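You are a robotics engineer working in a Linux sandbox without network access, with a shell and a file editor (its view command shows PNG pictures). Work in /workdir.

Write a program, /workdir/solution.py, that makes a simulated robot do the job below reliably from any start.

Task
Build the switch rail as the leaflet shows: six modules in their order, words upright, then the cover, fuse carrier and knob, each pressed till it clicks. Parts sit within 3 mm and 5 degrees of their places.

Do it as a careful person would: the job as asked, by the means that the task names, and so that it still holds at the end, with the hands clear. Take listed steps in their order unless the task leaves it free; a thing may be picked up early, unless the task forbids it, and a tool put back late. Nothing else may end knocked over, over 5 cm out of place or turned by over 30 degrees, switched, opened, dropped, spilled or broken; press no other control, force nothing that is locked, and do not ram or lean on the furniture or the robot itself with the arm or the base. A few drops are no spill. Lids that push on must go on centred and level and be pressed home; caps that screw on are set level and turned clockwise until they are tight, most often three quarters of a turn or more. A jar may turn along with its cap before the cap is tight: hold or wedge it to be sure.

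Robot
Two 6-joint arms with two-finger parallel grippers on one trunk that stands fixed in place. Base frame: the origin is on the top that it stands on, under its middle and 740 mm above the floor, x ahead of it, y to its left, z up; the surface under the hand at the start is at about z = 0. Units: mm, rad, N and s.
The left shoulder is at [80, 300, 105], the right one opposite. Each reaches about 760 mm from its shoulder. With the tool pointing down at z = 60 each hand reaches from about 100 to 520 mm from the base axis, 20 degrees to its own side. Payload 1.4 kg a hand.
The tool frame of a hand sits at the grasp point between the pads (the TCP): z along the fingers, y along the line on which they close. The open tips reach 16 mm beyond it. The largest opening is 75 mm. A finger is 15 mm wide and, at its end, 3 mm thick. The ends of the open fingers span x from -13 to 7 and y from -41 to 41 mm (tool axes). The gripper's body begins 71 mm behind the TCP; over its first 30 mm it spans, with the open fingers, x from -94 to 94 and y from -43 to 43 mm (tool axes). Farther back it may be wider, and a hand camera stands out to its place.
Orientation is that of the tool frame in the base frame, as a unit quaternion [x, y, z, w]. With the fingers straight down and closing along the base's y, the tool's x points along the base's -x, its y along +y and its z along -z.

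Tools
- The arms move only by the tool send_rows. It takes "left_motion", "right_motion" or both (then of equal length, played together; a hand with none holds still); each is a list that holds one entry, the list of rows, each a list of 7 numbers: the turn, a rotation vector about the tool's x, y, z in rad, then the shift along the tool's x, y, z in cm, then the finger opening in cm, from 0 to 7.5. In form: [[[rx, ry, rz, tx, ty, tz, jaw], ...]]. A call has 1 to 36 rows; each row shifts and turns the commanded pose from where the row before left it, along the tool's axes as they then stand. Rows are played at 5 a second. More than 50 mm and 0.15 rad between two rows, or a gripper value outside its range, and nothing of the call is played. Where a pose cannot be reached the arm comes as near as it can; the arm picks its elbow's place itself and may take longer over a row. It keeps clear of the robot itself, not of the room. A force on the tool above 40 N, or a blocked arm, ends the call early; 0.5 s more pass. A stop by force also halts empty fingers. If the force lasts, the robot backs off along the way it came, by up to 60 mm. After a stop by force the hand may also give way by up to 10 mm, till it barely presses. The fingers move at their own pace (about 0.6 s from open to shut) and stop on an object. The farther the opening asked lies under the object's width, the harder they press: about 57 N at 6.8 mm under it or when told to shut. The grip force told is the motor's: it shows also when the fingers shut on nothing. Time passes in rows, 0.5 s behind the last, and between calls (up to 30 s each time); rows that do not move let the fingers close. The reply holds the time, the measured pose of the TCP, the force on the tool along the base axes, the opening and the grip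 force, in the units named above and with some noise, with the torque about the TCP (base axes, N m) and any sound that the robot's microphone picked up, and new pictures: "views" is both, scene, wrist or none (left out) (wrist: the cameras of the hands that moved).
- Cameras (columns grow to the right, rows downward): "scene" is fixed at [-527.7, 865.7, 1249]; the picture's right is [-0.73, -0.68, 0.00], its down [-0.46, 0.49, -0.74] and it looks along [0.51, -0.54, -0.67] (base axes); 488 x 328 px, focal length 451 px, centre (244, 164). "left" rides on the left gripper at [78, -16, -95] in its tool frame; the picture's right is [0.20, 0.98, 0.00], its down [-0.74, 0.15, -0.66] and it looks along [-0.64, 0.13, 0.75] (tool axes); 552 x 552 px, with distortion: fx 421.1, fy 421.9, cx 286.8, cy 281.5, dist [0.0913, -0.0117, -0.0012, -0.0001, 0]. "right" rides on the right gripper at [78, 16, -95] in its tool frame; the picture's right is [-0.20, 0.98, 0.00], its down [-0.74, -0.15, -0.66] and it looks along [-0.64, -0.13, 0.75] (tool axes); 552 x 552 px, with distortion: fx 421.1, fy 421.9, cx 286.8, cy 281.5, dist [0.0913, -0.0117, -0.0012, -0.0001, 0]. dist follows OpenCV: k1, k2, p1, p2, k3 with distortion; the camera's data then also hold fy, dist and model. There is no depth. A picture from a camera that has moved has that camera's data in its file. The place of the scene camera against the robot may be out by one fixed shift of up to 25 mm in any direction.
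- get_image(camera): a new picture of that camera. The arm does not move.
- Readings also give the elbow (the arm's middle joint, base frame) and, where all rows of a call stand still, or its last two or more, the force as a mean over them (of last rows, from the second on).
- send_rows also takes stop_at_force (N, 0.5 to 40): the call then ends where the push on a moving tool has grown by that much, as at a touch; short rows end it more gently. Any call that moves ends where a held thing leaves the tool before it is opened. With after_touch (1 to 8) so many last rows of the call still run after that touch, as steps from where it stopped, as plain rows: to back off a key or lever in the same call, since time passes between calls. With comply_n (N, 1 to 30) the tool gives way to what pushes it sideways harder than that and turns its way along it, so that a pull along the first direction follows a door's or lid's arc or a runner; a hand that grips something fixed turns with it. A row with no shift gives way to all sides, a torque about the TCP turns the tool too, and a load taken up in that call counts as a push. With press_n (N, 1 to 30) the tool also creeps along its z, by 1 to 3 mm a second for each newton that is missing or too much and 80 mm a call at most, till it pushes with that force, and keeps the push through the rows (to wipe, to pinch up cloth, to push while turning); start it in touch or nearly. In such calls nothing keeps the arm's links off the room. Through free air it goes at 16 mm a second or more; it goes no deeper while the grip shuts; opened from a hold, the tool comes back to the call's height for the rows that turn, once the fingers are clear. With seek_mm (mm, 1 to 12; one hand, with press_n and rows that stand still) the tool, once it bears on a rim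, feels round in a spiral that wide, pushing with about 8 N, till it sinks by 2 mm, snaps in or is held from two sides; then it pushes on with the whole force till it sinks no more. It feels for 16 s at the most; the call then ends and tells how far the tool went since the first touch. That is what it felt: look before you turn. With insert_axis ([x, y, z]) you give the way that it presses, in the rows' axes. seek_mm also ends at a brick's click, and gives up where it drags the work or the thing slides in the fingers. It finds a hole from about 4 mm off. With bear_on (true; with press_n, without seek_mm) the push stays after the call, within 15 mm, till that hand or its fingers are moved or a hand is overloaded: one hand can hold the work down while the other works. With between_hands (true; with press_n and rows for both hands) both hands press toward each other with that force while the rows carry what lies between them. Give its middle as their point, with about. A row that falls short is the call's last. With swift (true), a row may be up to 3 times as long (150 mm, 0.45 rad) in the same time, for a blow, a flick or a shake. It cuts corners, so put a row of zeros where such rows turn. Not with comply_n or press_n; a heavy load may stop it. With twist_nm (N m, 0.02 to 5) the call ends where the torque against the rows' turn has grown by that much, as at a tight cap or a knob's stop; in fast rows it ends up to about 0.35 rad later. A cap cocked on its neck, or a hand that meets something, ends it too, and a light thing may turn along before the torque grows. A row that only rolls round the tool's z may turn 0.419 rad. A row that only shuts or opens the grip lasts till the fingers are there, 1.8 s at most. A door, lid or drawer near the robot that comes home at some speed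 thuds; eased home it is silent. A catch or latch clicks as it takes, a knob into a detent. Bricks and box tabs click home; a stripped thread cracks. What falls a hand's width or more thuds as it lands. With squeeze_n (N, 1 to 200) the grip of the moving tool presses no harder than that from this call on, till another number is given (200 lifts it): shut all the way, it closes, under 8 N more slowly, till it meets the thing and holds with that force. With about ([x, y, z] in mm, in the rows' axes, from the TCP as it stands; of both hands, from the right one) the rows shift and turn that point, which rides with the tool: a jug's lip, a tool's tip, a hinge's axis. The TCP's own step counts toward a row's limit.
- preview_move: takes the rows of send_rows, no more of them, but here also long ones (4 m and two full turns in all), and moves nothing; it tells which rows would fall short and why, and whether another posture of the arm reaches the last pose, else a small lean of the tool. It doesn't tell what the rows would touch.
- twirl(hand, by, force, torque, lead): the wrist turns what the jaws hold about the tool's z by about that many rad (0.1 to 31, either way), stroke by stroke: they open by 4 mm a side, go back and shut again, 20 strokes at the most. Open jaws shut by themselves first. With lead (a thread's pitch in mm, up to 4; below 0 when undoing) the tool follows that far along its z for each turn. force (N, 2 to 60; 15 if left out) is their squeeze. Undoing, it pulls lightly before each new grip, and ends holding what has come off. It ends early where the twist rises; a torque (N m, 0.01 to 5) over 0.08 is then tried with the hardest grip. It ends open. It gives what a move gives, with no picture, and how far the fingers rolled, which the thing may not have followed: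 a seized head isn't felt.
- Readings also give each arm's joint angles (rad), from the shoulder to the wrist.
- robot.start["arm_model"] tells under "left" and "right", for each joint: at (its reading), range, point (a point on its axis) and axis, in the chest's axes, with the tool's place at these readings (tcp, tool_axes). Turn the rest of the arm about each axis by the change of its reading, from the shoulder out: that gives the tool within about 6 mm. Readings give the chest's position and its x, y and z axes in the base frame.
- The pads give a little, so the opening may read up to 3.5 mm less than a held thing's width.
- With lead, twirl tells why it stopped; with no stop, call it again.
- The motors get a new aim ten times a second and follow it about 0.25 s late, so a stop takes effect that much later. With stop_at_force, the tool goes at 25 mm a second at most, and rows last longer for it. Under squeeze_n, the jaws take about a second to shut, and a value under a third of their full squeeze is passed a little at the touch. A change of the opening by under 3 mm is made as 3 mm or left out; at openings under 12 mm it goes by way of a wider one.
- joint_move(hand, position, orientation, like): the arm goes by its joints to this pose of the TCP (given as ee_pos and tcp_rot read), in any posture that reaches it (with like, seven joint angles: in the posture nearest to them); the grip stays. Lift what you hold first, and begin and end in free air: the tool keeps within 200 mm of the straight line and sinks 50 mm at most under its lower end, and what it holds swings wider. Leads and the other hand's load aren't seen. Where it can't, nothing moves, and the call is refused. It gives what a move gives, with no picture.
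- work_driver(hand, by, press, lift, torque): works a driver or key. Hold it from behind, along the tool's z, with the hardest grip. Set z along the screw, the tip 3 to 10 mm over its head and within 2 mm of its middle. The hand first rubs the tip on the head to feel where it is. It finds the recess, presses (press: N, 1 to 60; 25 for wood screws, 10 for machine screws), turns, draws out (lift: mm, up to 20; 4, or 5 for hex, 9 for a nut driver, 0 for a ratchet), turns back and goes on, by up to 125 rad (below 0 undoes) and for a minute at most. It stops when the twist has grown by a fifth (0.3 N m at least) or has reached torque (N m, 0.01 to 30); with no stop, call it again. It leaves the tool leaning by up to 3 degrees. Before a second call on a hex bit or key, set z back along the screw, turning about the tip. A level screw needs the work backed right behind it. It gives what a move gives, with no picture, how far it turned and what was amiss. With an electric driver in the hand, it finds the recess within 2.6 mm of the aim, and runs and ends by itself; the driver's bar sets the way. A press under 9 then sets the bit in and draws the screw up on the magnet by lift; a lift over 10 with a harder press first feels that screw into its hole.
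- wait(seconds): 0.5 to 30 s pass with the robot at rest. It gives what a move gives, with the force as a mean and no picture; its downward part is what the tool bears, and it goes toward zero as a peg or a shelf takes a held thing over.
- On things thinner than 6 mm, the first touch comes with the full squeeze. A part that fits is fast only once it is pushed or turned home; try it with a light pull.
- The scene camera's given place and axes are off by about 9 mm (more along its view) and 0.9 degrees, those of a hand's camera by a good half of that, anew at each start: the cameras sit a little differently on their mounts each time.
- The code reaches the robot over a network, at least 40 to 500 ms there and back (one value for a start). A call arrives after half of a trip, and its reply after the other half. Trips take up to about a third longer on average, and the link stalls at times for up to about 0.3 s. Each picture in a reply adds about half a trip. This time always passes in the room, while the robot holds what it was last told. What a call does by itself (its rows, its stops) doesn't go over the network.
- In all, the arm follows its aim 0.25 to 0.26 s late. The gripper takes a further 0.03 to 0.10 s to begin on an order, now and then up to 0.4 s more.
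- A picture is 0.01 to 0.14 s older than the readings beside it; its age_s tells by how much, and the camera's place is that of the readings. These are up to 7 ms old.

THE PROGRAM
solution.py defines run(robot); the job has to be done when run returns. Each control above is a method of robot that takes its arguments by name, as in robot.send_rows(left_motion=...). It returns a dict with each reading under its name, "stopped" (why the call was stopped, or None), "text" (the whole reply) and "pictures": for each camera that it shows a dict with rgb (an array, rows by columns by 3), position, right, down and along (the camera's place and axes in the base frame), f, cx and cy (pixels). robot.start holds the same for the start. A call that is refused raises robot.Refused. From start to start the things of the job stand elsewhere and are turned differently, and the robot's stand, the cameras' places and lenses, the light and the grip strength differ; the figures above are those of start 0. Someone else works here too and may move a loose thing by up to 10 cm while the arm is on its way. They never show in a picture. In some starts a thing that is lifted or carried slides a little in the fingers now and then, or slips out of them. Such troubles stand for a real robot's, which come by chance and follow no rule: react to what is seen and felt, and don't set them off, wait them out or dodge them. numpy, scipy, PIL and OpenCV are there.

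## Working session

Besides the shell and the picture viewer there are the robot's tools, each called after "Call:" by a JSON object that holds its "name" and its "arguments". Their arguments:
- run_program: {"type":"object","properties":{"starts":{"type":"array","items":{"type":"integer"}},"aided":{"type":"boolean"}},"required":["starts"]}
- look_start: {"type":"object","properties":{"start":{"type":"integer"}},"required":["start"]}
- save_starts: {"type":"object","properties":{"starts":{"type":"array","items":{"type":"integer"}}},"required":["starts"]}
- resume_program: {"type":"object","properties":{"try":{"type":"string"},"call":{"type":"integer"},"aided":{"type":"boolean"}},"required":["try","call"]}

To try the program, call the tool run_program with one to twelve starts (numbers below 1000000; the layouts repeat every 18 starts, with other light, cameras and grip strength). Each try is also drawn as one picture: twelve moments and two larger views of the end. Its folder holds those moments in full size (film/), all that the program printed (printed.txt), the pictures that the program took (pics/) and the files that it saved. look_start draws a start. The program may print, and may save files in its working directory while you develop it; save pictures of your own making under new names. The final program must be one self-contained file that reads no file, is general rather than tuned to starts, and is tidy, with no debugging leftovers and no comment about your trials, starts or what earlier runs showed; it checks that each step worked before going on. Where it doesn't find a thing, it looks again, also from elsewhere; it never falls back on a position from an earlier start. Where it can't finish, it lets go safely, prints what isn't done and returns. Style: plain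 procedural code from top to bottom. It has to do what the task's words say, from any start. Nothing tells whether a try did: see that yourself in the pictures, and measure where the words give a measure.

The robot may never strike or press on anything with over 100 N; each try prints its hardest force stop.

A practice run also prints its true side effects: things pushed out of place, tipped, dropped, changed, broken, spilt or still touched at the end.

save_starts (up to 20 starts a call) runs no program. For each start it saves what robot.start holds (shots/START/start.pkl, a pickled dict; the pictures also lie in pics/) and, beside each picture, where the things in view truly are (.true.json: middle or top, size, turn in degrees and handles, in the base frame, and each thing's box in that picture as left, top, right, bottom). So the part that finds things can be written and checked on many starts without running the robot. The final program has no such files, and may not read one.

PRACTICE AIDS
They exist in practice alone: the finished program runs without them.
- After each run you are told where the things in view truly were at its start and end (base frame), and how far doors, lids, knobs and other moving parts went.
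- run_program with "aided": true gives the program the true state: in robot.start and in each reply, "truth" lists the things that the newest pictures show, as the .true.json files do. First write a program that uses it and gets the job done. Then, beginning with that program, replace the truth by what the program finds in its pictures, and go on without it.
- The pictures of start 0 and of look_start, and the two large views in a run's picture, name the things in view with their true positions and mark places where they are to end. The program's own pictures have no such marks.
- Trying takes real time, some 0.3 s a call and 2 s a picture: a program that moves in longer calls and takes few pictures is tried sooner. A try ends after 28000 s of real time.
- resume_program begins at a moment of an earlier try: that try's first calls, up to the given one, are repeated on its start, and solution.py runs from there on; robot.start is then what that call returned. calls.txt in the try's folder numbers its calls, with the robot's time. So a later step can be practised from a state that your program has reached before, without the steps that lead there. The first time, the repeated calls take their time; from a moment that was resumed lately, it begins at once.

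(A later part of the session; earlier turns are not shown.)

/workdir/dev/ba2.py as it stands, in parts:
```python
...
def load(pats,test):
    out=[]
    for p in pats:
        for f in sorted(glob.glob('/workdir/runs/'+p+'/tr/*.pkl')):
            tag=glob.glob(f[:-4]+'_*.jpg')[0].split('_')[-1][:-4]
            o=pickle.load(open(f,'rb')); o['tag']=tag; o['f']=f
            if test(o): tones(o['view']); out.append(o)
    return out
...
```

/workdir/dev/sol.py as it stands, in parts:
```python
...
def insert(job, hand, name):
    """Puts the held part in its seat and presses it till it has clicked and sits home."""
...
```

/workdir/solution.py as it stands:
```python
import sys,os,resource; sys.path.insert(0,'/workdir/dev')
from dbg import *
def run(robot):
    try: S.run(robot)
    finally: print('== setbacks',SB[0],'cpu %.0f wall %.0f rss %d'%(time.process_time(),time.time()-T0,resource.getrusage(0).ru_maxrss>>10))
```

Call:
{"name": "run_program", "arguments": {"starts": [116,117,118,119,120,121,122,123,124,125]}}

```text
start 116: the program ran to its end; ended at 1202 s after 575 calls; force stops 0; side effects: none; picture: runs/050_start116/film.png
truly, at the start (base frame, mm): white fuse module middle [464.0, -266.0, 17.0], turned 96.0 degrees; red oven module middle [192.0, -40.0, 14.0], turned 158.0 degrees; blue fridge module middle [137.0, 196.0, 14.0], turned 60.0 degrees; green washer module middle [390.0, -216.0, 14.0], turned 140.0 degrees; yellow hood module middle [419.0, 198.0, 14.0], turned 156.0 degrees; grey dimmer module middle [478.0, 35.0, 14.0], turned 133.0 degrees; switch rail cover middle [371.0, -17.0, 4.0], turned 91.0 degrees; black fuse carrier middle [141.0, -392.0, 10.0], turned -14.0 degrees; dimmer knob middle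 [239.0, 77.0, 9.0], turned -51.0 degrees; rail housing carton middle [515.0, 460.0, 30.0], turned -92.0 degrees; rail module carton middle [515.0, -540.0, 30.0], turned -88.0 degrees; switch rail leaflet middle [624.0, -40.0, 133.0], turned -90.0 degrees
truly, at the end (base frame, mm): white fuse module middle [300.0, 38.0, 37.0], turned 90.0 degrees; red oven module middle [300.0, 6.0, 40.0], turned -90.0 degrees; blue fridge module middle [300.0, -25.0, 40.0], turned -90.0 degrees; green washer module middle [300.0, -56.0, 40.0], turned -90.0 degrees; yellow hood module middle [300.0, -87.0, 40.0], turned -90.0 degrees; grey dimmer module middle [300.0, -118.0, 43.0], turned -90.0 degrees; switch rail cover middle [300.0, -40.0, 48.0], turned 90.0 degrees; black fuse carrier middle [300.0, 38.0, 55.0], turned -90.0 degrees; dimmer knob middle [300.0, -118.0, 62.0], turned -111.0 degrees; rail housing carton middle [515.0, 460.0, 30.0], turned -92.0 degrees; rail module carton middle [515.0, -540.0, 30.0], turned -88.0 degrees
All nine parts are fitted.
== setbacks 2 cpu 194 wall 1285 rss 286

start 117: the program ran to its end; ended at 1043 s after 527 calls; force stops 0; side effects: none; picture: runs/050_start117/film.png
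truly, at the start (base frame, mm): white fuse module middle [165.0, -173.0, 17.0], turned -96.0 degrees; red oven module middle [288.0, -293.0, 14.0], turned -74.0 degrees; blue fridge module middle [309.0, 343.0, 14.0], turned 73.0 degrees; green washer module middle [366.0, -189.0, 14.0], turned 107.0 degrees; yellow hood module middle [347.0, 242.0, 14.0], turned -16.0 degrees; grey dimmer module middle [241.0, -113.0, 14.0], turned 151.0 degrees; switch rail cover middle [406.0, 46.0, 4.0], turned -93.0 degrees; black fuse carrier middle [157.0, -34.0, 10.0], turned 70.0 degrees; dimmer knob middle [303.0, 126.0, 9.0], turned 57.0 degrees; rail housing carton middle [515.0, 460.0, 30.0], turned -92.0 degrees; rail module carton middle [515.0, -540.0, 30.0], turned -88.0 degrees; switch rail leaflet middle [608.0, -49.0, 133.0], turned -93.0 degrees
truly, at the end (base frame, mm): white fuse module middle [300.0, 38.0, 37.0], turned -90.0 degrees; red oven module middle [300.0, 6.0, 40.0], turned -90.0 degrees; blue fridge module middle [300.0, -24.0, 40.0], turned -90.0 degrees; green washer module middle [300.0, -56.0, 40.0], turned -90.0 degrees; yellow hood module middle [300.0, -87.0, 40.0], turned -90.0 degrees; grey dimmer module middle [300.0, -117.0, 43.0], turned -90.0 degrees; switch rail cover middle [300.0, -40.0, 48.0], turned -90.0 degrees; black fuse carrier middle [300.0, 38.0, 55.0], turned 90.0 degrees; dimmer knob middle [300.0, -117.0, 62.0], turned -8.0 degrees; rail module carton middle [515.0, -540.0, 30.0], turned -88.0 degrees; rail housing carton middle [515.0, 460.0, 30.0], turned -92.0 degrees
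All nine parts are fitted.
== setbacks 2 cpu 207 wall 1214 rss 270

start 118: the program ran to its end; ended at 1272 s after 532 calls; force stops 0; side effects: none; picture: runs/050_start118/film.png
truly, at the start (base frame, mm): white fuse module middle [234.0, -344.0, 17.0], turned 11.0 degrees; blue fridge module middle [448.0, 141.0, 14.0], turned 169.0 degrees; green washer module middle [287.0, -261.0, 14.0], turned 180.0 degrees; yellow hood module middle [288.0, 254.0, 14.0], turned -7.0 degrees; grey dimmer module middle [132.0, 164.0, 14.0], turned 68.0 degrees; switch rail cover middle [358.0, -27.0, 4.0], turned -78.0 degrees; black fuse carrier middle [195.0, -57.0, 10.0], turned -39.0 degrees; dimmer knob middle [153.0, 44.0, 9.0], turned 120.0 degrees; rail housing carton middle [465.0, 410.0, 30.0], turned -92.0 degrees; switch rail leaflet middle [553.0, -157.0, 133.0], turned -87.0 degrees; rail module carton middle [465.0, -590.0, 30.0], turned -88.0 degrees
truly, at the end (base frame, mm): green washer module middle [250.0, -106.0, 40.0], turned -90.0 degrees; yellow hood module middle [250.0, -137.0, 40.0], turned -90.0 degrees; grey dimmer module middle [250.0, -168.0, 43.0], turned -89.0 degrees; switch rail cover middle [250.0, -90.0, 48.0], turned -90.0 degrees; dimmer knob middle [250.0, -168.0, 62.0], turned -155.0 degrees; rail housing carton middle [465.0, 410.0, 30.0], turned -92.0 degrees; rail module carton middle [465.0, -590.0, 30.0], turned -88.0 degrees; switch rail leaflet middle [553.0, -157.0, 133.0], turned -87.0 degrees
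All nine parts are fitted.
== setbacks 3 cpu 203 wall 1318 rss 278

start 119: the program ran to its end; ended at 1356 s after 539 calls; force stops 0; side effects: none; picture: runs/050_start119/film.png
truly, at the start (base frame, mm): white fuse module middle [179.0, -32.0, 17.0], turned 89.0 degrees; red oven module middle [358.0, -196.0, 14.0], turned -41.0 degrees; blue fridge module middle [110.0, 54.0, 14.0], turned 147.0 degrees; green washer module middle [108.0, -156.0, 14.0], turned -30.0 degrees; yellow hood module middle [250.0, 217.0, 14.0], turned 20.0 degrees; grey dimmer module middle [401.0, 213.0, 14.0], turned -162.0 degrees; switch rail cover middle [357.0, 41.0, 4.0], turned -97.0 degrees; black fuse carrier middle [192.0, -105.0, 10.0], turned 144.0 degrees; dimmer knob middle [248.0, 292.0, 9.0], turned -31.0 degrees; rail module carton middle [465.0, -490.0, 30.0], turned -88.0 degrees; rail housing carton middle [465.0, 510.0, 30.0], turned -92.0 degrees; switch rail leaflet middle [574.0, 10.0, 133.0], turned -90.0 degrees
truly, at the end (base frame, mm): green washer module middle [250.0, -6.0, 40.0], turned -90.0 degrees; yellow hood module middle [250.0, -37.0, 40.0], turned -90.0 degrees; grey dimmer module middle [250.0, -68.0, 43.0], turned 90.0 degrees; switch rail cover middle [250.0, 10.0, 48.0], turned -90.0 degrees; dimmer knob middle [250.0, -68.0, 62.0], turned 163.0 degrees; rail module carton middle [465.0, -490.0, 30.0], turned -88.0 degrees; rail housing carton middle [465.0, 510.0, 30.0], turned -92.0 degrees
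All nine parts are fitted.
== setbacks 0 cpu 173 wall 1287 rss 266

start 120: the program ran to its end; ended at 1040 s after 508 calls; force stops 0; side effects: none; picture: runs/050_start120/film.png
truly, at the start (base frame, mm): white fuse module middle [352.0, -262.0, 17.0], turned -13.0 degrees; red oven module middle [184.0, -153.0, 14.0], turned -15.0 degrees; blue fridge module middle [155.0, 33.0, 14.0], turned -2.0 degrees; green washer module middle [236.0, -392.0, 14.0], turned -135.0 degrees; yellow hood module middle [306.0, 230.0, 14.0], turned -107.0 degrees; grey dimmer module middle [228.0, 120.0, 14.0], turned 108.0 degrees; switch rail cover middle [382.0, -104.0, 4.0], turned 116.0 degrees; black fuse carrier middle [373.0, -362.0, 10.0], turned 8.0 degrees; dimmer knob middle [319.0, 88.0, 9.0], turned 46.0 degrees; rail housing carton middle [465.0, 410.0, 30.0], turned -92.0 degrees; switch rail leaflet middle [574.0, -97.0, 133.0], turned -90.0 degrees; rail module carton middle [465.0, -590.0, 30.0], turned -88.0 degrees
truly, at the end (base frame, mm): red oven module middle [250.0, -44.0, 40.0], turned -90.0 degrees; blue fridge module middle [250.0, -75.0, 40.0], turned -90.0 degrees; green washer module middle [250.0, -106.0, 40.0], turned -90.0 degrees; yellow hood module middle [250.0, -137.0, 40.0], turned -90.0 degrees; grey dimmer module middle [250.0, -168.0, 43.0], turned -90.0 degrees; switch rail cover middle [250.0, -90.0, 48.0], turned -90.0 degrees; black fuse carrier middle [250.0, -12.0, 55.0], turned 90.0 degrees; dimmer knob middle [250.0, -168.0, 62.0], turned 161.0 degrees; rail housing carton middle [465.0, 410.0, 30.0], turned -92.0 degrees; rail module carton middle [465.0, -590.0, 30.0], turned -88.0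 degrees
All nine parts are fitted.
== setbacks 1 cpu 182 wall 1163 rss 288

start 121: the program ran to its end; ended at 910 s after 465 calls; force stops 0; side effects: none; picture: runs/050_start121/film.png
truly, at the start (base frame, mm): white fuse module middle [482.0, -104.0, 17.0], turned 19.0 degrees; red oven module middle [410.0, -270.0, 14.0], turned -96.0 degrees; blue fridge module middle [190.0, -220.0, 14.0], turned 143.0 degrees; green washer module middle [203.0, -318.0, 14.0], turned -161.0 degrees; yellow hood module middle [226.0, -115.0, 14.0], turned 95.0 degrees; switch rail cover middle [402.0, -79.0, 4.0], turned -92.0 degrees; black fuse carrier middle [407.0, -351.0, 10.0], turned 174.0 degrees; dimmer knob middle [247.0, 24.0, 9.0], turned -98.0 degrees; rail housing carton middle [515.0, 360.0, 30.0], turned -92.0 degrees; switch rail leaflet middle [618.0, -89.0, 133.0], turned -90.0 degrees; rail module carton middle [515.0, -640.0, 30.0], turned -88.0 degrees
truly, at the end (base frame, mm): white fuse module middle [300.0, -63.0, 37.0], turned 90.0 degrees; red oven module middle [300.0, -93.0, 40.0], turned -90.0 degrees; blue fridge module middle [300.0, -124.0, 40.0], turned -90.0 degrees; green washer module middle [300.0, -156.0, 40.0], turned -90.0 degrees; yellow hood module middle [300.0, -187.0, 40.0], turned -90.0 degrees; grey dimmer module middle [300.0, -218.0, 43.0], turned -89.0 degrees; switch rail cover middle [300.0, -140.0, 48.0], turned -90.0 degrees; black fuse carrier middle [300.0, -62.0, 55.0], turned -90.0 degrees; dimmer knob middle [300.0, -218.0, 62.0], turned 42.0 degrees; rail housing carton middle [515.0, 360.0, 30.0], turned -92.0 degrees; rail module carton middle [515.0, -640.0, 30.0], turned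 -88.0 degrees
==  carton [-2.3 -11.8 -2.4]
All nine parts are fitted.
== setbacks 0 cpu 193 wall 1132 rss 289

start 122: the program ran to its end; ended at 1307 s after 547 calls; force stops 0; side effects: none; picture: runs/050_start122/film.png
truly, at the start (base frame, mm): white fuse module middle [274.0, -280.0, 17.0], turned 72.0 degrees; red oven module middle [223.0, -171.0, 14.0], turned -21.0 degrees; blue fridge module middle [115.0, 82.0, 14.0], turned -129.0 degrees; green washer module middle [318.0, -124.0, 14.0], turned 118.0 degrees; yellow hood module middle [372.0, 360.0, 14.0], turned -87.0 degrees; grey dimmer module middle [287.0, 262.0, 14.0], turned 10.0 degrees; switch rail cover middle [397.0, 129.0, 4.0], turned -90.0 degrees; black fuse carrier middle [107.0, -165.0, 10.0], turned -6.0 degrees; dimmer knob middle [481.0, 285.0, 9.0], turned -68.0 degrees; rail module carton middle [515.0, -440.0, 30.0], turned -88.0 degrees; rail housing carton middle [515.0, 560.0, 30.0], turned -92.0 degrees; switch rail leaflet middle [624.0, 60.0, 133.0], turned -90.0 degrees
truly, at the end (base frame, mm): red oven module middle [300.0, 107.0, 40.0], turned -90.0 degrees; blue fridge module middle [300.0, 76.0, 40.0], turned -90.0 degrees; green washer module middle [300.0, 44.0, 40.0], turned -90.0 degrees; yellow hood module middle [300.0, 14.0, 40.0], turned -90.0 degrees; grey dimmer module middle [300.0, -18.0, 43.0], turned 90.0 degrees; switch rail cover middle [300.0, 60.0, 48.0], turned -90.0 degrees; black fuse carrier middle [301.0, 138.0, 55.0], turned -90.0 degrees; dimmer knob middle [300.0, -18.0, 62.0], turned -103.0 degrees; rail module carton middle [515.0, -440.0, 30.0], turned -88.0 degrees; rail housing carton middle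 [515.0, 560.0, 30.0], turned -92.0 degrees
All nine parts are fitted.
== setbacks 3 cpu 193 wall 1328 rss 254

start 123: the program ran to its end; ended at 1095 s after 544 calls; force stops 0; side effects: none; picture: runs/050_start123/film.png
truly, at the start (base frame, mm): white fuse module middle [468.0, -205.0, 17.0], turned -151.0 degrees; red oven module middle [402.0, -228.0, 14.0], turned -87.0 degrees; blue fridge module middle [392.0, 181.0, 14.0], turned -175.0 degrees; green washer module middle [191.0, -180.0, 14.0], turned -3.0 degrees; yellow hood module middle [328.0, 255.0, 14.0], turned 70.0 degrees; grey dimmer module middle [480.0, 72.0, 14.0], turned 141.0 degrees; switch rail cover middle [383.0, -59.0, 4.0], turned -90.0 degrees; black fuse carrier middle [217.0, -63.0, 10.0], turned -14.0 degrees; dimmer knob middle [470.0, -28.0, 9.0], turned -133.0 degrees; rail housing carton middle [515.0, 460.0, 30.0], turned -92.0 degrees; rail module carton middle [515.0, -540.0, 30.0], turned -88.0 degrees; switch rail leaflet middle [624.0, -40.0, 133.0], turned -90.0 degrees
truly, at the end (base frame, mm): red oven module middle [300.0, 7.0, 40.0], turned -90.0 degrees; blue fridge module middle [300.0, -24.0, 40.0], turned -90.0 degrees; green washer module middle [300.0, -56.0, 40.0], turned -90.0 degrees; yellow hood module middle [300.0, -87.0, 40.0], turned -90.0 degrees; switch rail cover middle [300.0, -40.0, 48.0], turned -90.0 degrees; black fuse carrier middle [300.0, 38.0, 55.0], turned -90.0 degrees; dimmer knob middle [300.0, -117.0, 62.0], turned 53.0 degrees; rail housing carton middle [515.0, 460.0, 30.0], turned -92.0 degrees; rail module carton middle [515.0, -540.0, 30.0], turned -88.0 degrees
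All nine parts are fitted.
== setbacks 1 cpu 177 wall 1222 rss 289

start 124: the program ran to its end; ended at 944 s after 475 calls; force stops 0; side effects: none; picture: runs/050_start124/film.png
truly, at the start (base frame, mm): white fuse module middle [446.0, -270.0, 17.0], turned 105.0 degrees; red oven module middle [322.0, -267.0, 14.0], turned 30.0 degrees; blue fridge module middle [476.0, -113.0, 14.0], turned -15.0 degrees; green washer module middle [230.0, -69.0, 14.0], turned 159.0 degrees; yellow hood module middle [191.0, 3.0, 14.0], turned -134.0 degrees; switch rail cover middle [389.0, -36.0, 4.0], turned -84.0 degrees; black fuse carrier middle [328.0, -206.0, 10.0], turned 48.0 degrees; dimmer knob middle [136.0, 190.0, 9.0], turned -140.0 degrees; rail housing carton middle [515.0, 460.0, 30.0], turned -92.0 degrees; rail module carton middle [515.0, -540.0, 30.0], turned -88.0 degrees; switch rail leaflet middle [616.0, -3.0, 133.0], turned -91.0 degrees
truly, at the end (base frame, mm): white fuse module middle [300.0, 37.0, 37.0], turned 90.0 degrees; red oven module middle [300.0, 6.0, 40.0], turned -90.0 degrees; blue fridge module middle [300.0, -24.0, 40.0], turned -90.0 degrees; green washer module middle [300.0, -56.0, 40.0], turned -90.0 degrees; yellow hood module middle [300.0, -87.0, 40.0], turned -90.0 degrees; grey dimmer module middle [300.0, -117.0, 43.0], turned 90.0 degrees; switch rail cover middle [300.0, -40.0, 48.0], turned -90.0 degrees; black fuse carrier middle [300.0, 37.0, 55.0], turned 90.0 degrees; dimmer knob middle [300.0, -117.0, 62.0], turned 166.0 degrees; rail housing carton middle [515.0, 460.0, 30.0], turned -92.0 degrees; rail module carton middle [515.0, -540.0, 30.0], turned -88.0 degrees
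All nine parts are fitted.
== setbacks 1 cpu 175 wall 1056 rss 268

start 125: the program ran to its end; ended at 953 s after 466 calls; force stops 0; side effects: none; picture: runs/050_start125/film.png
truly, at the start (base frame, mm): white fuse module middle [409.0, -251.0, 17.0], turned -135.0 degrees; red oven module middle [201.0, 100.0, 14.0], turned 135.0 degrees; blue fridge module middle [378.0, 176.0, 14.0], turned -3.0 degrees; green washer module middle [304.0, -243.0, 14.0], turned 6.0 degrees; yellow hood module middle [366.0, 81.0, 14.0], turned 153.0 degrees; grey dimmer module middle [288.0, 200.0, 14.0], turned 137.0 degrees; switch rail cover middle [435.0, -87.0, 4.0], turned -105.0 degrees; black fuse carrier middle [229.0, -66.0, 10.0], turned -7.0 degrees; dimmer knob middle [108.0, 99.0, 9.0], turned 6.0 degrees; rail housing carton middle [515.0, 460.0, 30.0], turned -92.0 degrees; rail module carton middle [515.0, -540.0, 30.0], turned -88.0 degrees; switch rail leaflet middle [613.0, -15.0, 133.0], turned -91.0 degrees
truly, at the end (base frame, mm): white fuse module middle [300.0, 38.0, 37.0], turned -90.0 degrees; red oven module middle [300.0, 6.0, 40.0], turned -90.0 degrees; blue fridge module middle [300.0, -25.0, 40.0], turned -90.0 degrees; green washer module middle [300.0, -56.0, 40.0], turned -90.0 degrees; yellow hood module middle [300.0, -87.0, 40.0], turned -90.0 degrees; grey dimmer module middle [300.0, -117.0, 43.0], turned -90.0 degrees; switch rail cover middle [300.0, -40.0, 48.0], turned -90.0 degrees; black fuse carrier middle [300.0, 38.0, 55.0], turned -89.0 degrees; dimmer knob middle [300.0, -117.0, 62.0], turned -29.0 degrees; rail housing carton middle [515.0, 460.0, 30.0], turned -92.0 degrees; rail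 module carton middle [515.0, -540.0, 30.0], turned -88.0 degrees
All nine parts are fitted.
== setbacks 0 cpu 169 wall 1074 rss 253
```

```bash
cd /workdir; for d in runs/050_*; do echo "== $d"; grep -h "SLIP\|Trying\|UNSETTLED\|SWAP" $d/log.txt | cut -c1-220; done; ls runs/050_start119 runs/050_start119/film | head -40
```

```text
== runs/050_start116
    UNSETTLED [  0.55  -0.37 -12.03  -0.37   0.16  -0.14] [ 1.35 -0.32  2.46  1.07  1.66 -0.75] (array([ 1.34, -0.31,  2.5 ,  1.01,  1.65, -0.76]), np.float64(0.5294958444245368)) [0.1, -0.1, 0.4]
Trying again: the left hand does not get there.
    UNSETTLED [ 1.26  0.84  1.29 -0.01 -0.3   0.05] [ 0.3   0.47  1.63  0.88  1.56 -0.13] (array([ 0.3 ,  0.46,  1.63,  0.88,  1.56, -0.14]), np.float64(0.65888349877592)) [-0.7, 0.5, -0.2]
Trying again: the left hand did not get there (stopped in row 26 (left hand): the held thing left the tool; the commanded pose is now the measured one).
    SLIP yellow hood module at [333.67 208.46  74.1 ] after 8.5 s
    UNSETTLED [ 1.06  0.9   0.05 -0.24 -0.13  0.11] [-0.23  0.14  2.37  0.64  0.96  1.53] (array([-0.24,  0.14,  2.36,  0.64,  0.96,  1.53]), np.float64(0.528412539305835)) [0.6, 0.5, -0.4]
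    UNSETTLED [-0.26 -0.78 -2.26 -0.1   0.24 -0.15] [ 0.84  1.01  0.82  0.83  0.96 -0.79] (array([ 0.84,  1.  ,  0.83,  0.82,  0.95, -0.79]), np.float64(0.32076736080514134)) [1.7, 0.0, 0.6]
== runs/050_start117
Trying again: the right hand met something.
Trying again: the right hand did not get there (stopped in row 16 (right hand): the held thing left the tool; the commanded pose is now the measured one).
    SLIP grey dimmer module at [ 313.91 -340.88  145.14] after 7.5 s
    UNSETTLED [0.66 1.23 0.94 0.38 0.13 0.25] [ 1.07  0.85  0.99  1.05  1.44 -0.67] (array([ 1.07,  0.85,  0.98,  1.05,  1.43, -0.67]), np.float64(0.48613923373667123)) [0.3, 0.4, -0.7]
== runs/050_start118
Trying again: the right hand did not get there (stopped in row 34 (right hand): the held thing left the tool; the commanded pose is now the measured one).
    SLIP green washer module at [ 329.79 -349.89   64.36] after 12.3 s
Trying again: the green washer module lies the other way round.
Trying again: the yellow hood module is not where it was.
== runs/050_start119
== runs/050_start120
Trying again: the yellow hood module is not where it was.
    UNSETTLED [-0.78 -1.   -2.4  -0.17  0.26  0.01] [ 0.78  1.07  0.65  0.92  1.1  -0.67] (array([ 0.78,  1.07,  0.66,  0.92,  1.09, -0.67]), np.float64(0.1705845872515661)) [-0.9, -1.8, 0.3]
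== runs/050_start121
== runs/050_start122
Trying again: the left hand did not get there (stopped in row 4 (left hand): the held thing left the tool; the commanded pose is now the measured one).
    SLIP cover at [362.31  65.42 120.68] after 5.0 s
Trying again: the cover is not where it was.
    UNSETTLED [ 0.82  0.07  1.04  0.02 -0.03  0.27] [-0.07  0.64  1.4   1.14  1.56  1.67] (array([-0.07,  0.64,  1.4 ,  1.14,  1.56,  1.67]), np.float64(0.3883348695464106)) [0.7, -0.1, -0.1]
Trying again: the left hand did not get there (stopped in row 5 (left hand): the held thing left the tool; the commanded pose is now the measured one).
    SLIP knob at [455.71 193.23  70.46] after 5.2 s
== runs/050_start123
Trying again: the knob is not where it was.
== runs/050_start124
    UNSETTLED [-1.21  0.16 -0.8   0.06  0.1   0.01] [ 0.23  0.47  1.56  1.04  1.56 -0.83] (array([ 0.23,  0.47,  1.57,  1.04,  1.56, -0.83]), np.float64(0.49449143582971966)) [-2.2, 0.5, 0.5]
Trying again: the left hand did not get there (stopped in row 15 (left hand): the held thing left the tool; the commanded pose is now the measured one).
    SLIP knob at [148.27 -82.47  57.46] after 6.2 s
== runs/050_start125
    UNSETTLED [-0.99 -0.97 -1.08 -0.13  0.14  0.11] [ 0.82  0.82  1.18  0.49  1.07 -0.57] (array([ 0.82,  0.82,  1.19,  0.49,  1.07, -0.57]), np.float64(0.8276026046858034)) [0.0, -0.6, -0.3]
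    UNSETTLED [ 0.05  1.03  1.61 -0.02 -0.61  0.12] [ 0.85  0.9   1.04  0.56  1.1  -0.53] (array([ 0.85,  0.89,  1.04,  0.56,  1.11, -0.54]), np.float64(0.6064597117602777)) [1.4, 1.6, -0.5]
runs/050_start119:
c0.pkl
c1.pkl
c2.pkl
c3.pkl
c4.pkl
c5.pkl
c6.pkl
c7.pkl
c8.pkl
calls.txt
film
film.png
log.txt
pics
printed.txt
solution.py
survey.pkl
tr

runs/050_start119/film:
00_0s.png
01_42s.png
02_67s.png
03_144s.png
04_252s.png
05_319s.png
06_440s.png
07_549s.png
08_778s.png
09_1091s.png
10_1213s.png
11_1356s.png
```

View /workdir/runs/050_start119/film.png

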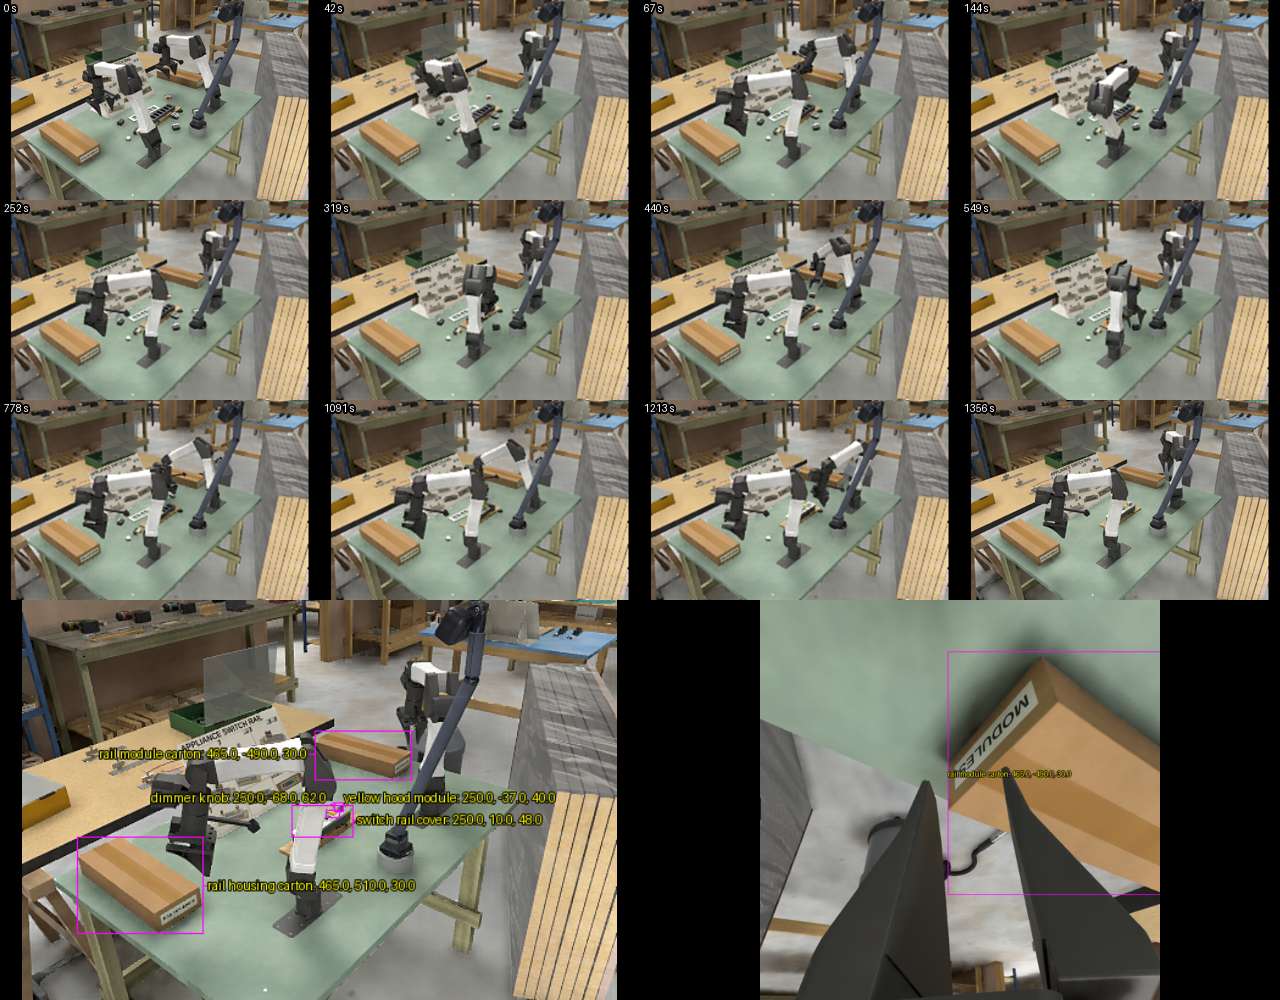

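```bash
cd /workdir; cat dev/mont.py; ls runs/050_start119/pics | tail -12; ls runs/050_start119/pics | wc -l; cat dev/dbg.py
```

```text
import sys,cv2,numpy as np,glob,os
# usage: mont.py out cols scale files...
out,cols,sc=sys.argv[1],int(sys.argv[2]),float(sys.argv[3])
ims=[]
for f in sys.argv[4:]:
    im=cv2.imread(f)
    if 'left' in f or 'right' in f: im=im[::-1,::-1].copy()
    im=cv2.resize(im,None,fx=sc,fy=sc,interpolation=cv2.INTER_CUBIC if sc>1 else cv2.INTER_AREA)
    cv2.putText(im,os.path.basename(f)[:-4],(4,16),0,0.55,(0,255,255),1)
    ims.append(im)
H=max(i.shape[0] for i in ims);W=max(i.shape[1] for i in ims)
ims=[cv2.copyMakeBorder(i,0,H-i.shape[0],0,W-i.shape[1],0) for i in ims]
while len(ims)%cols: ims.append(ims[0]*0)
cv2.imwrite(out,np.vstack([np.hstack(ims[i:i+cols]) for i in range(0,len(ims),cols)]))
568_left.json
568_left.png
570_left.json
570_left.png
574_left.json
574_left.png
576_left.json
576_left.png
578_left.json
578_left.png
590_left.json
590_left.png
298
import pickle, numpy as np, time, os
np.set_printoptions(precision=2,suppress=True,linewidth=200)
import sol as S; T0=time.time()
KIND={'switch rail cover':S.COVER,'black fuse carrier':S.CARRIER,'dimmer knob':S.KNOB,**{n:n for n in S.MODULES}}
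def truths(lst): return {KIND[t['name']]:t for t in lst if t['name'] in KIND}
def record(robot):
    """wraps the robot so that all replies are kept"""
    log=[]
    class R:
        start=robot.start; Refused=robot.Refused
        def __getattr__(s,n):
            def f(**k):
                r=getattr(robot,n)(**k); log.append((n,k,r)); return r
            return f
    return R(),log
def report(job,T):
    for n in S.PARTS:
        if n not in job['loose']: print('   MISSING',n,T.get(n,{}).get('centre')); continue
        M=job['loose'][n]; c=S.apply(M,S.MIDDLES[n]); t=T.get(n)
        if t: print('   %-20s'%n,c,'err',c-t['centre'],'tilt %.0f/%d'%(np.degrees(np.arccos(np.clip(M[2,2],-1,1))),t['tilt']),'yaw %.1f'%((np.degrees(np.arctan2(M[1,1],M[0,1]))-90-t['yaw']+90)%180-90))
import cv2
N=[0]
def overlay(view,camera,pieces,pose,col=(255,0,255),im=None,sc=1):
    im=cv2.resize(view['rgb'],None,fx=sc,fy=sc,interpolation=cv2.INTER_CUBIC) if im is None else im
    P,D=S.edge_samples(pieces,1.5 if len(pieces)<9 else 3)
    try: idx,px,*_=S.visible_edges(view,pieces,S.inv(camera)@pose,P,D,view['free'],0)
    except Exception: return im
    for u in px: cv2.circle(im,tuple(np.round((u+.5)*sc-.5).astype(int)),0,col,-1)
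    return im
def fmt(v):
    if isinstance(v,np.ndarray) and v.shape==(6,): v=v*[1,1,1,57.3,57.3,57.3]
    if isinstance(v,np.ndarray): return '['+' '.join('%.1f'%x for x in v.ravel())+']'
    return '%.2f'%v if isinstance(v,(float,np.floating)) else str(v)
def trace(job,view,name,pose,tag,**k):
    N[0]+=1
    print('%3d t%.0f %s %s %s %s'%(N[0],job['reply']['t'],view['hand'][0],name[:6],tag,' '.join(a+'='+fmt(v) for a,v in k.items())))
    if os.environ.get('NOTRACE'): return
    os.makedirs('tr',exist_ok=True)
    im=view['rgb'].copy() if pose is None else overlay(view,S.camera_of(job,view),S.rail_pieces(job) if name=='rail' else S.SHAPES[name],pose)
    if pose is not None:
        slim={k:v for k,v in job.items() if k not in('robot','reply','arms','failures')}
        slim['reply']={k:v for k,v in job['reply'].items() if k!='pictures'}
        slim['arms']={h:dict(a,view=None) for h,a in job['arms'].items()}
        pickle.dump(dict(job=slim,view={k:view[k] for k in ('hand','K','rgb','free','opening','q','inside')},camera=S.camera_of(job,view),name=name,pose=pose,seated=list(job['seated']),tag=tag,info=k),open('tr/%03d.pkl'%N[0],'wb'))
    cv2.imwrite('tr/%03d_%s_%s.jpg'%(N[0],view['hand'],tag),im[...,::-1],[1,95])
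S.trace=trace
def checkpoint(job,name):
    pickle.dump({k:v for k,v in job.items() if k!="robot"},open(name+".pkl","wb")); print("checkpoint",name,"t",job["reply"]["t"],"cpu %.0f wall %.0f"%(time.process_time(),time.time()-T0))
def restore(robot,path):
    job=pickle.load(open('/workdir/runs/'+path+'.pkl','rb'))
    if isinstance(job,tuple):
        job=job[2]
        for a in job['arms'].values(): a['mount']=S.shift(z=-1.5)@a['mount']; a['errors'][8]+=1.5
    job['robot']=robot
    if 'left_ee_pos' in robot.start: job['reply']=robot.start
    job.setdefault('read',set()); job.setdefault('stages',[]); job.setdefault('dropped',set()); job.setdefault('last',{}); job['floor']=job['floor'] or 35; job['failures']={n:np.zeros(2*len(S.GRASPS[n])) for n in S.PARTS}
    return job
SB=[0]
def on_setback(job,why):
    SB[0]+=1
    if not isinstance(why,S.Lost) or 'other way' not in str(why): checkpoint(job,'sb%d'%SB[0])
    if SB[0]>=int(os.environ.get('MAXSB',99)): raise RuntimeError('too many setbacks')
S.on_setback=on_setback
S.checkpoint=checkpoint
def keep_views(job,views):
    if os.environ.get('KEEPV'): pickle.dump(({k:v for k,v in job.items() if k!='robot'},[{k:v for k,v in w.items() if k not in('tones',)} for w in views]),open('views.pkl','wb'))
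S.keep_views=keep_views
def compare(job):
    from tplan import fake
    T=fake(int(os.getcwd().split('start')[-1])%18)
    print(' rail',fmt(S.offset(T['rail'],job['rail'])),'sightings',[sum(s['hand']==h for s in job['sightings']) for h in S.HANDS])
    for n,M in job['furniture']:
        d=min((S.offset(t,M) for k,t in T['furniture'] if k==n),key=S.size)[[0,1,5]]*[1,1,57]
        if S.size(d)>12: print('== ',n,fmt(d))
    for n in S.PARTS:
        if n not in job['loose']: print('== MISSING',n); continue
        if n not in T['loose']: continue
        d=S.offset(T['loose'][n],job['loose'][n],S.MIDDLES[n]); up=job['loose'][n][2,2]-T['loose'][n][2,2]
        if S.size(d[:3])>10 or abs(up)>.2: print('== ',n,fmt(d),'up %.2f'%up)
_cp=checkpoint
def checkpoint(job,name):
    _cp(job,name)
    if name=='survey': compare(job)
S.checkpoint=checkpoint
import builtins
def _log(*a,**k):
    with open('log.txt','a') as f: builtins.print(*a,**k,file=f)
    if a and isinstance(a[0],str) and a[0].startswith(('==','Giving','Not fit','All nine','FAIL')): builtins.print(*a,**k)
print=S.print=_log

def replay(run,n):
    """job, view, name, pose of a trace"""
    d=pickle.load(open('/workdir/runs/%s/tr/%03d.pkl'%(run,n),'rb')); job,view=d['job'],d['view']; job.setdefault('dropped',set())
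    roots=16*np.sqrt(cv2.GaussianBlur(view['rgb'].astype(np.float32),(0,0),0.6)+4)
    tones=roots@np.float32([[1/3,-0.75,0.8],[1/3,1.5,0],[1/3,-0.75,-0.8]]); tones[...,1:]=cv2.GaussianBlur(tones[...,1:],(0,0),0.6)
    view['up']=d['camera'][2,:3]; view['tones']=np.int16(tones*64); view['scores']=S.paint_scores(job['arms'][view['hand']],view['rgb'],view['free'])
    return job,view,d['name'],d['pose'],d
def from_trace(robot,run,n):
    job,view,name,pose,d=replay(run,n); job['robot']=robot; job.setdefault('stages',[]); job.setdefault('dropped',set())
    if 'left_ee_pos' in robot.start: job['reply']=robot.start
    job['failures']={n:np.zeros(2*len(S.GRASPS[n])) for n in S.PARTS}
    full=pickle.load(open('/workdir/runs/%s/survey.pkl'%run,'rb'))
    for h,a in job['arms'].items(): a['view']=full['arms'][h]['view']
    return job,name,pose
```

```bash
cd /workdir; fs=""; for s in 118 119 120 122 123; do fs="$fs $(ls runs/050_start$s/pics/*.png | tail -4 | sed -n '1p;4p' | tr '\n' ' ')"; done; python3 dev/mont.py dev/v/a.png 4 0.7 $fs; echo $fs
```

```text
runs/050_start118/pics/568_right.png runs/050_start118/pics/583_right.png runs/050_start119/pics/574_left.png runs/050_start119/pics/590_left.png runs/050_start120/pics/537_right.png runs/050_start120/pics/552_right.png runs/050_start122/pics/582_left.png runs/050_start122/pics/597_left.png runs/050_start123/pics/576_right.png runs/050_start123/pics/590_right.png
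```

View /workdir/dev/v/a.png

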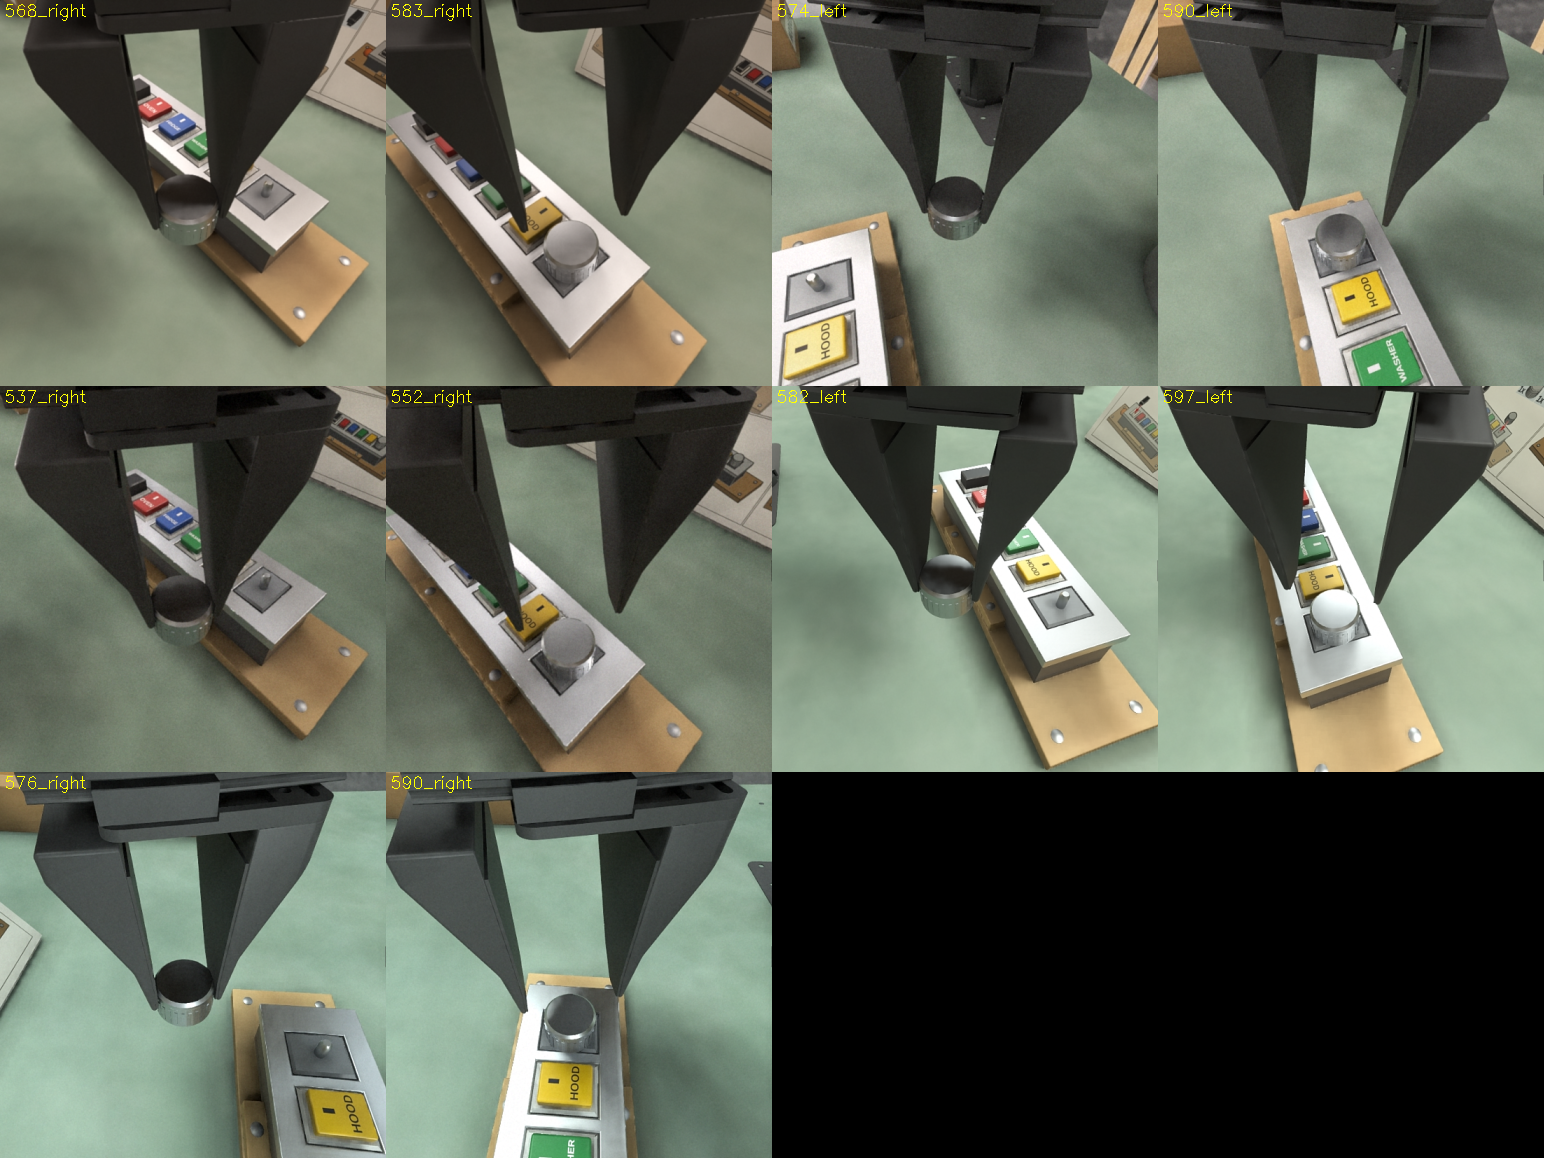

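```bash
cd /workdir; grep -n "heard" dev/src/*.py; grep -l "pop" runs/*/log.txt 2>/dev/null | head -30; echo; grep -h -i "pop\b" runs/0[345]*/log.txt | sort | uniq -c | sort -rn | head; echo; head -5 runs/050_start119/calls.txt | cut -c1-300; grep -h -o "HEARD.*\|heard.*" runs/0[345]*/log.txt | cut -c1-40 | sed 's/[0-9.]\+//g' | sort | uniq -c | sort -rn | head
```

```text
dev/src/2_arms.py:200:    """Plays rows, keeps the readings and counts the catches that are heard to take and to let go."""
dev/src/2_arms.py:204:        heard = job["reply"].get("heard", "")
dev/src/2_arms.py:205:        job["clicks"] += heard.count("snap") + heard.count("click") - heard.count("pop")
dev/src/2_arms.py:206:        if job["reply"].get("heard") or job["reply"]["stopped"]: print("    t%.0f" % job["reply"]["t"], job["reply"].get("heard"), (job["reply"]["stopped"] or "")[:110], job["reply"][hand + "_wrist_force"])  #DBG
runs/029_start36/log.txt
runs/029_start44/log.txt
runs/032_start44/log.txt
runs/036_start30/log.txt
runs/036_start31/log.txt
runs/036_start32/log.txt
runs/036_start33/log.txt
runs/036_start34/log.txt
runs/036_start35/log.txt
runs/036_start41/log.txt
runs/036_start58/log.txt
runs/038_start57/log.txt
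runs/050_start116/log.txt
runs/050_start123/log.txt

      1     t954 pop  [0.9, -0.4, 0.5]
      1     t913 pop  [-0.6, -0.5, 0.0]
      1     t554 pop  [0.3, -1.4, -0.7]
      1     t541 pop  [-0.2, 1.1, -1.3]
      1     t513 pop  [-0.4, 0.3, -1.0]
      1     t496 pop  [0.4, -0.5, -0.5]
      1     t480 pop  [0.3, -0.8, -0.5]
      1     t461 pop  [0.3, 0.8, -0.6]
      1     t461 pop  [-0.6, -1.7, -0.6]
      1     t436 pop  [0.6, 0.0, -0.8]

1 1.4 s send_rows
2 1.9 s get_image
3 4.0 s send_rows
4 4.5 s get_image
5 6.6 s send_rows
```

```bash
cd /workdir; python3 - <<'E'
import pickle,glob,sys
sys.path.insert(0,'dev')
for d in sorted(glob.glob('runs/04[789]*')+glob.glob('runs/050*')):
    out=[]
    for i in range(9):
        try: j=pickle.load(open(f'{d}/c{i}.pkl','rb')); out.append(j['clicks'])
        except Exception as e: out.append('-')
    print(d,out)
E
```

```text
runs/047_start101 [1, 2, 3, 4, 5, 6, 7, 8, 9]
runs/047_start102 [1, 2, 3, 4, 5, 6, 7, 8, 9]
runs/048_start103 [1, 2, 3, 4, 5, 6, 7, 8, 9]
runs/048_start104 [1, 2, 3, 4, 5, 6, 7, 8, 9]
runs/048_start105 [1, 2, 3, 4, 5, 6, 7, 8, 9]
runs/048_start106 [1, 2, 3, 4, 5, 6, 7, 8, 9]
runs/048_start107 ['-', '-', '-', '-', '-', '-', '-', '-', '-']
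runs/048_start108 [1, 2, 3, 4, 5, 6, 7, 8, 9]
runs/048_start109 [1, 2, 3, 4, 5, 6, '-', '-', '-']
runs/048_start110 [1, 2, 3, 4, 5, 6, 7, 8, 9]
runs/048_start111 [1, 2, 3, 4, 5, 6, 7, 8, 9]
runs/048_start112 [1, 2, 3, 4, 5, 6, 7, 8, 9]
runs/048_start113 [1, 2, 3, 4, 5, 6, 7, 8, 9]
runs/048_start114 [1, 2, 3, 4, 5, 6, 7, 8, 9]
runs/049_start109 [1, 2, 3, 4, 5, 6, 7, 8, 9]
runs/049_start115 [1, 2, 3, 4, 5, 6, 7, 8, 9]
runs/050_start116 [1, 2, 3, 4, 5, 6, 7, 8, 9]
runs/050_start117 [1, 2, 3, 4, 5, 6, 7, 8, 9]
runs/050_start118 [1, 2, 3, 4, 5, 6, 7, 8, 9]
runs/050_start119 [1, 2, 3, 4, 5, 6, 7, 8, 9]
runs/050_start120 [1, 2, 3, 4, 5, 6, 7, 8, 9]
runs/050_start121 [1, 2, 3, 4, 5, 6, 7, 8, 9]
runs/050_start122 [1, 2, 3, 4, 5, 6, 7, 8, 9]
runs/050_start123 [1, 2, 3, 4, 5, 6, 7, 8, 9]
runs/050_start124 [1, 2, 3, 4, 5, 6, 7, 8, 9]
runs/050_start125 [1, 2, 3, 4, 5, 6, 7, 8, 9]
```

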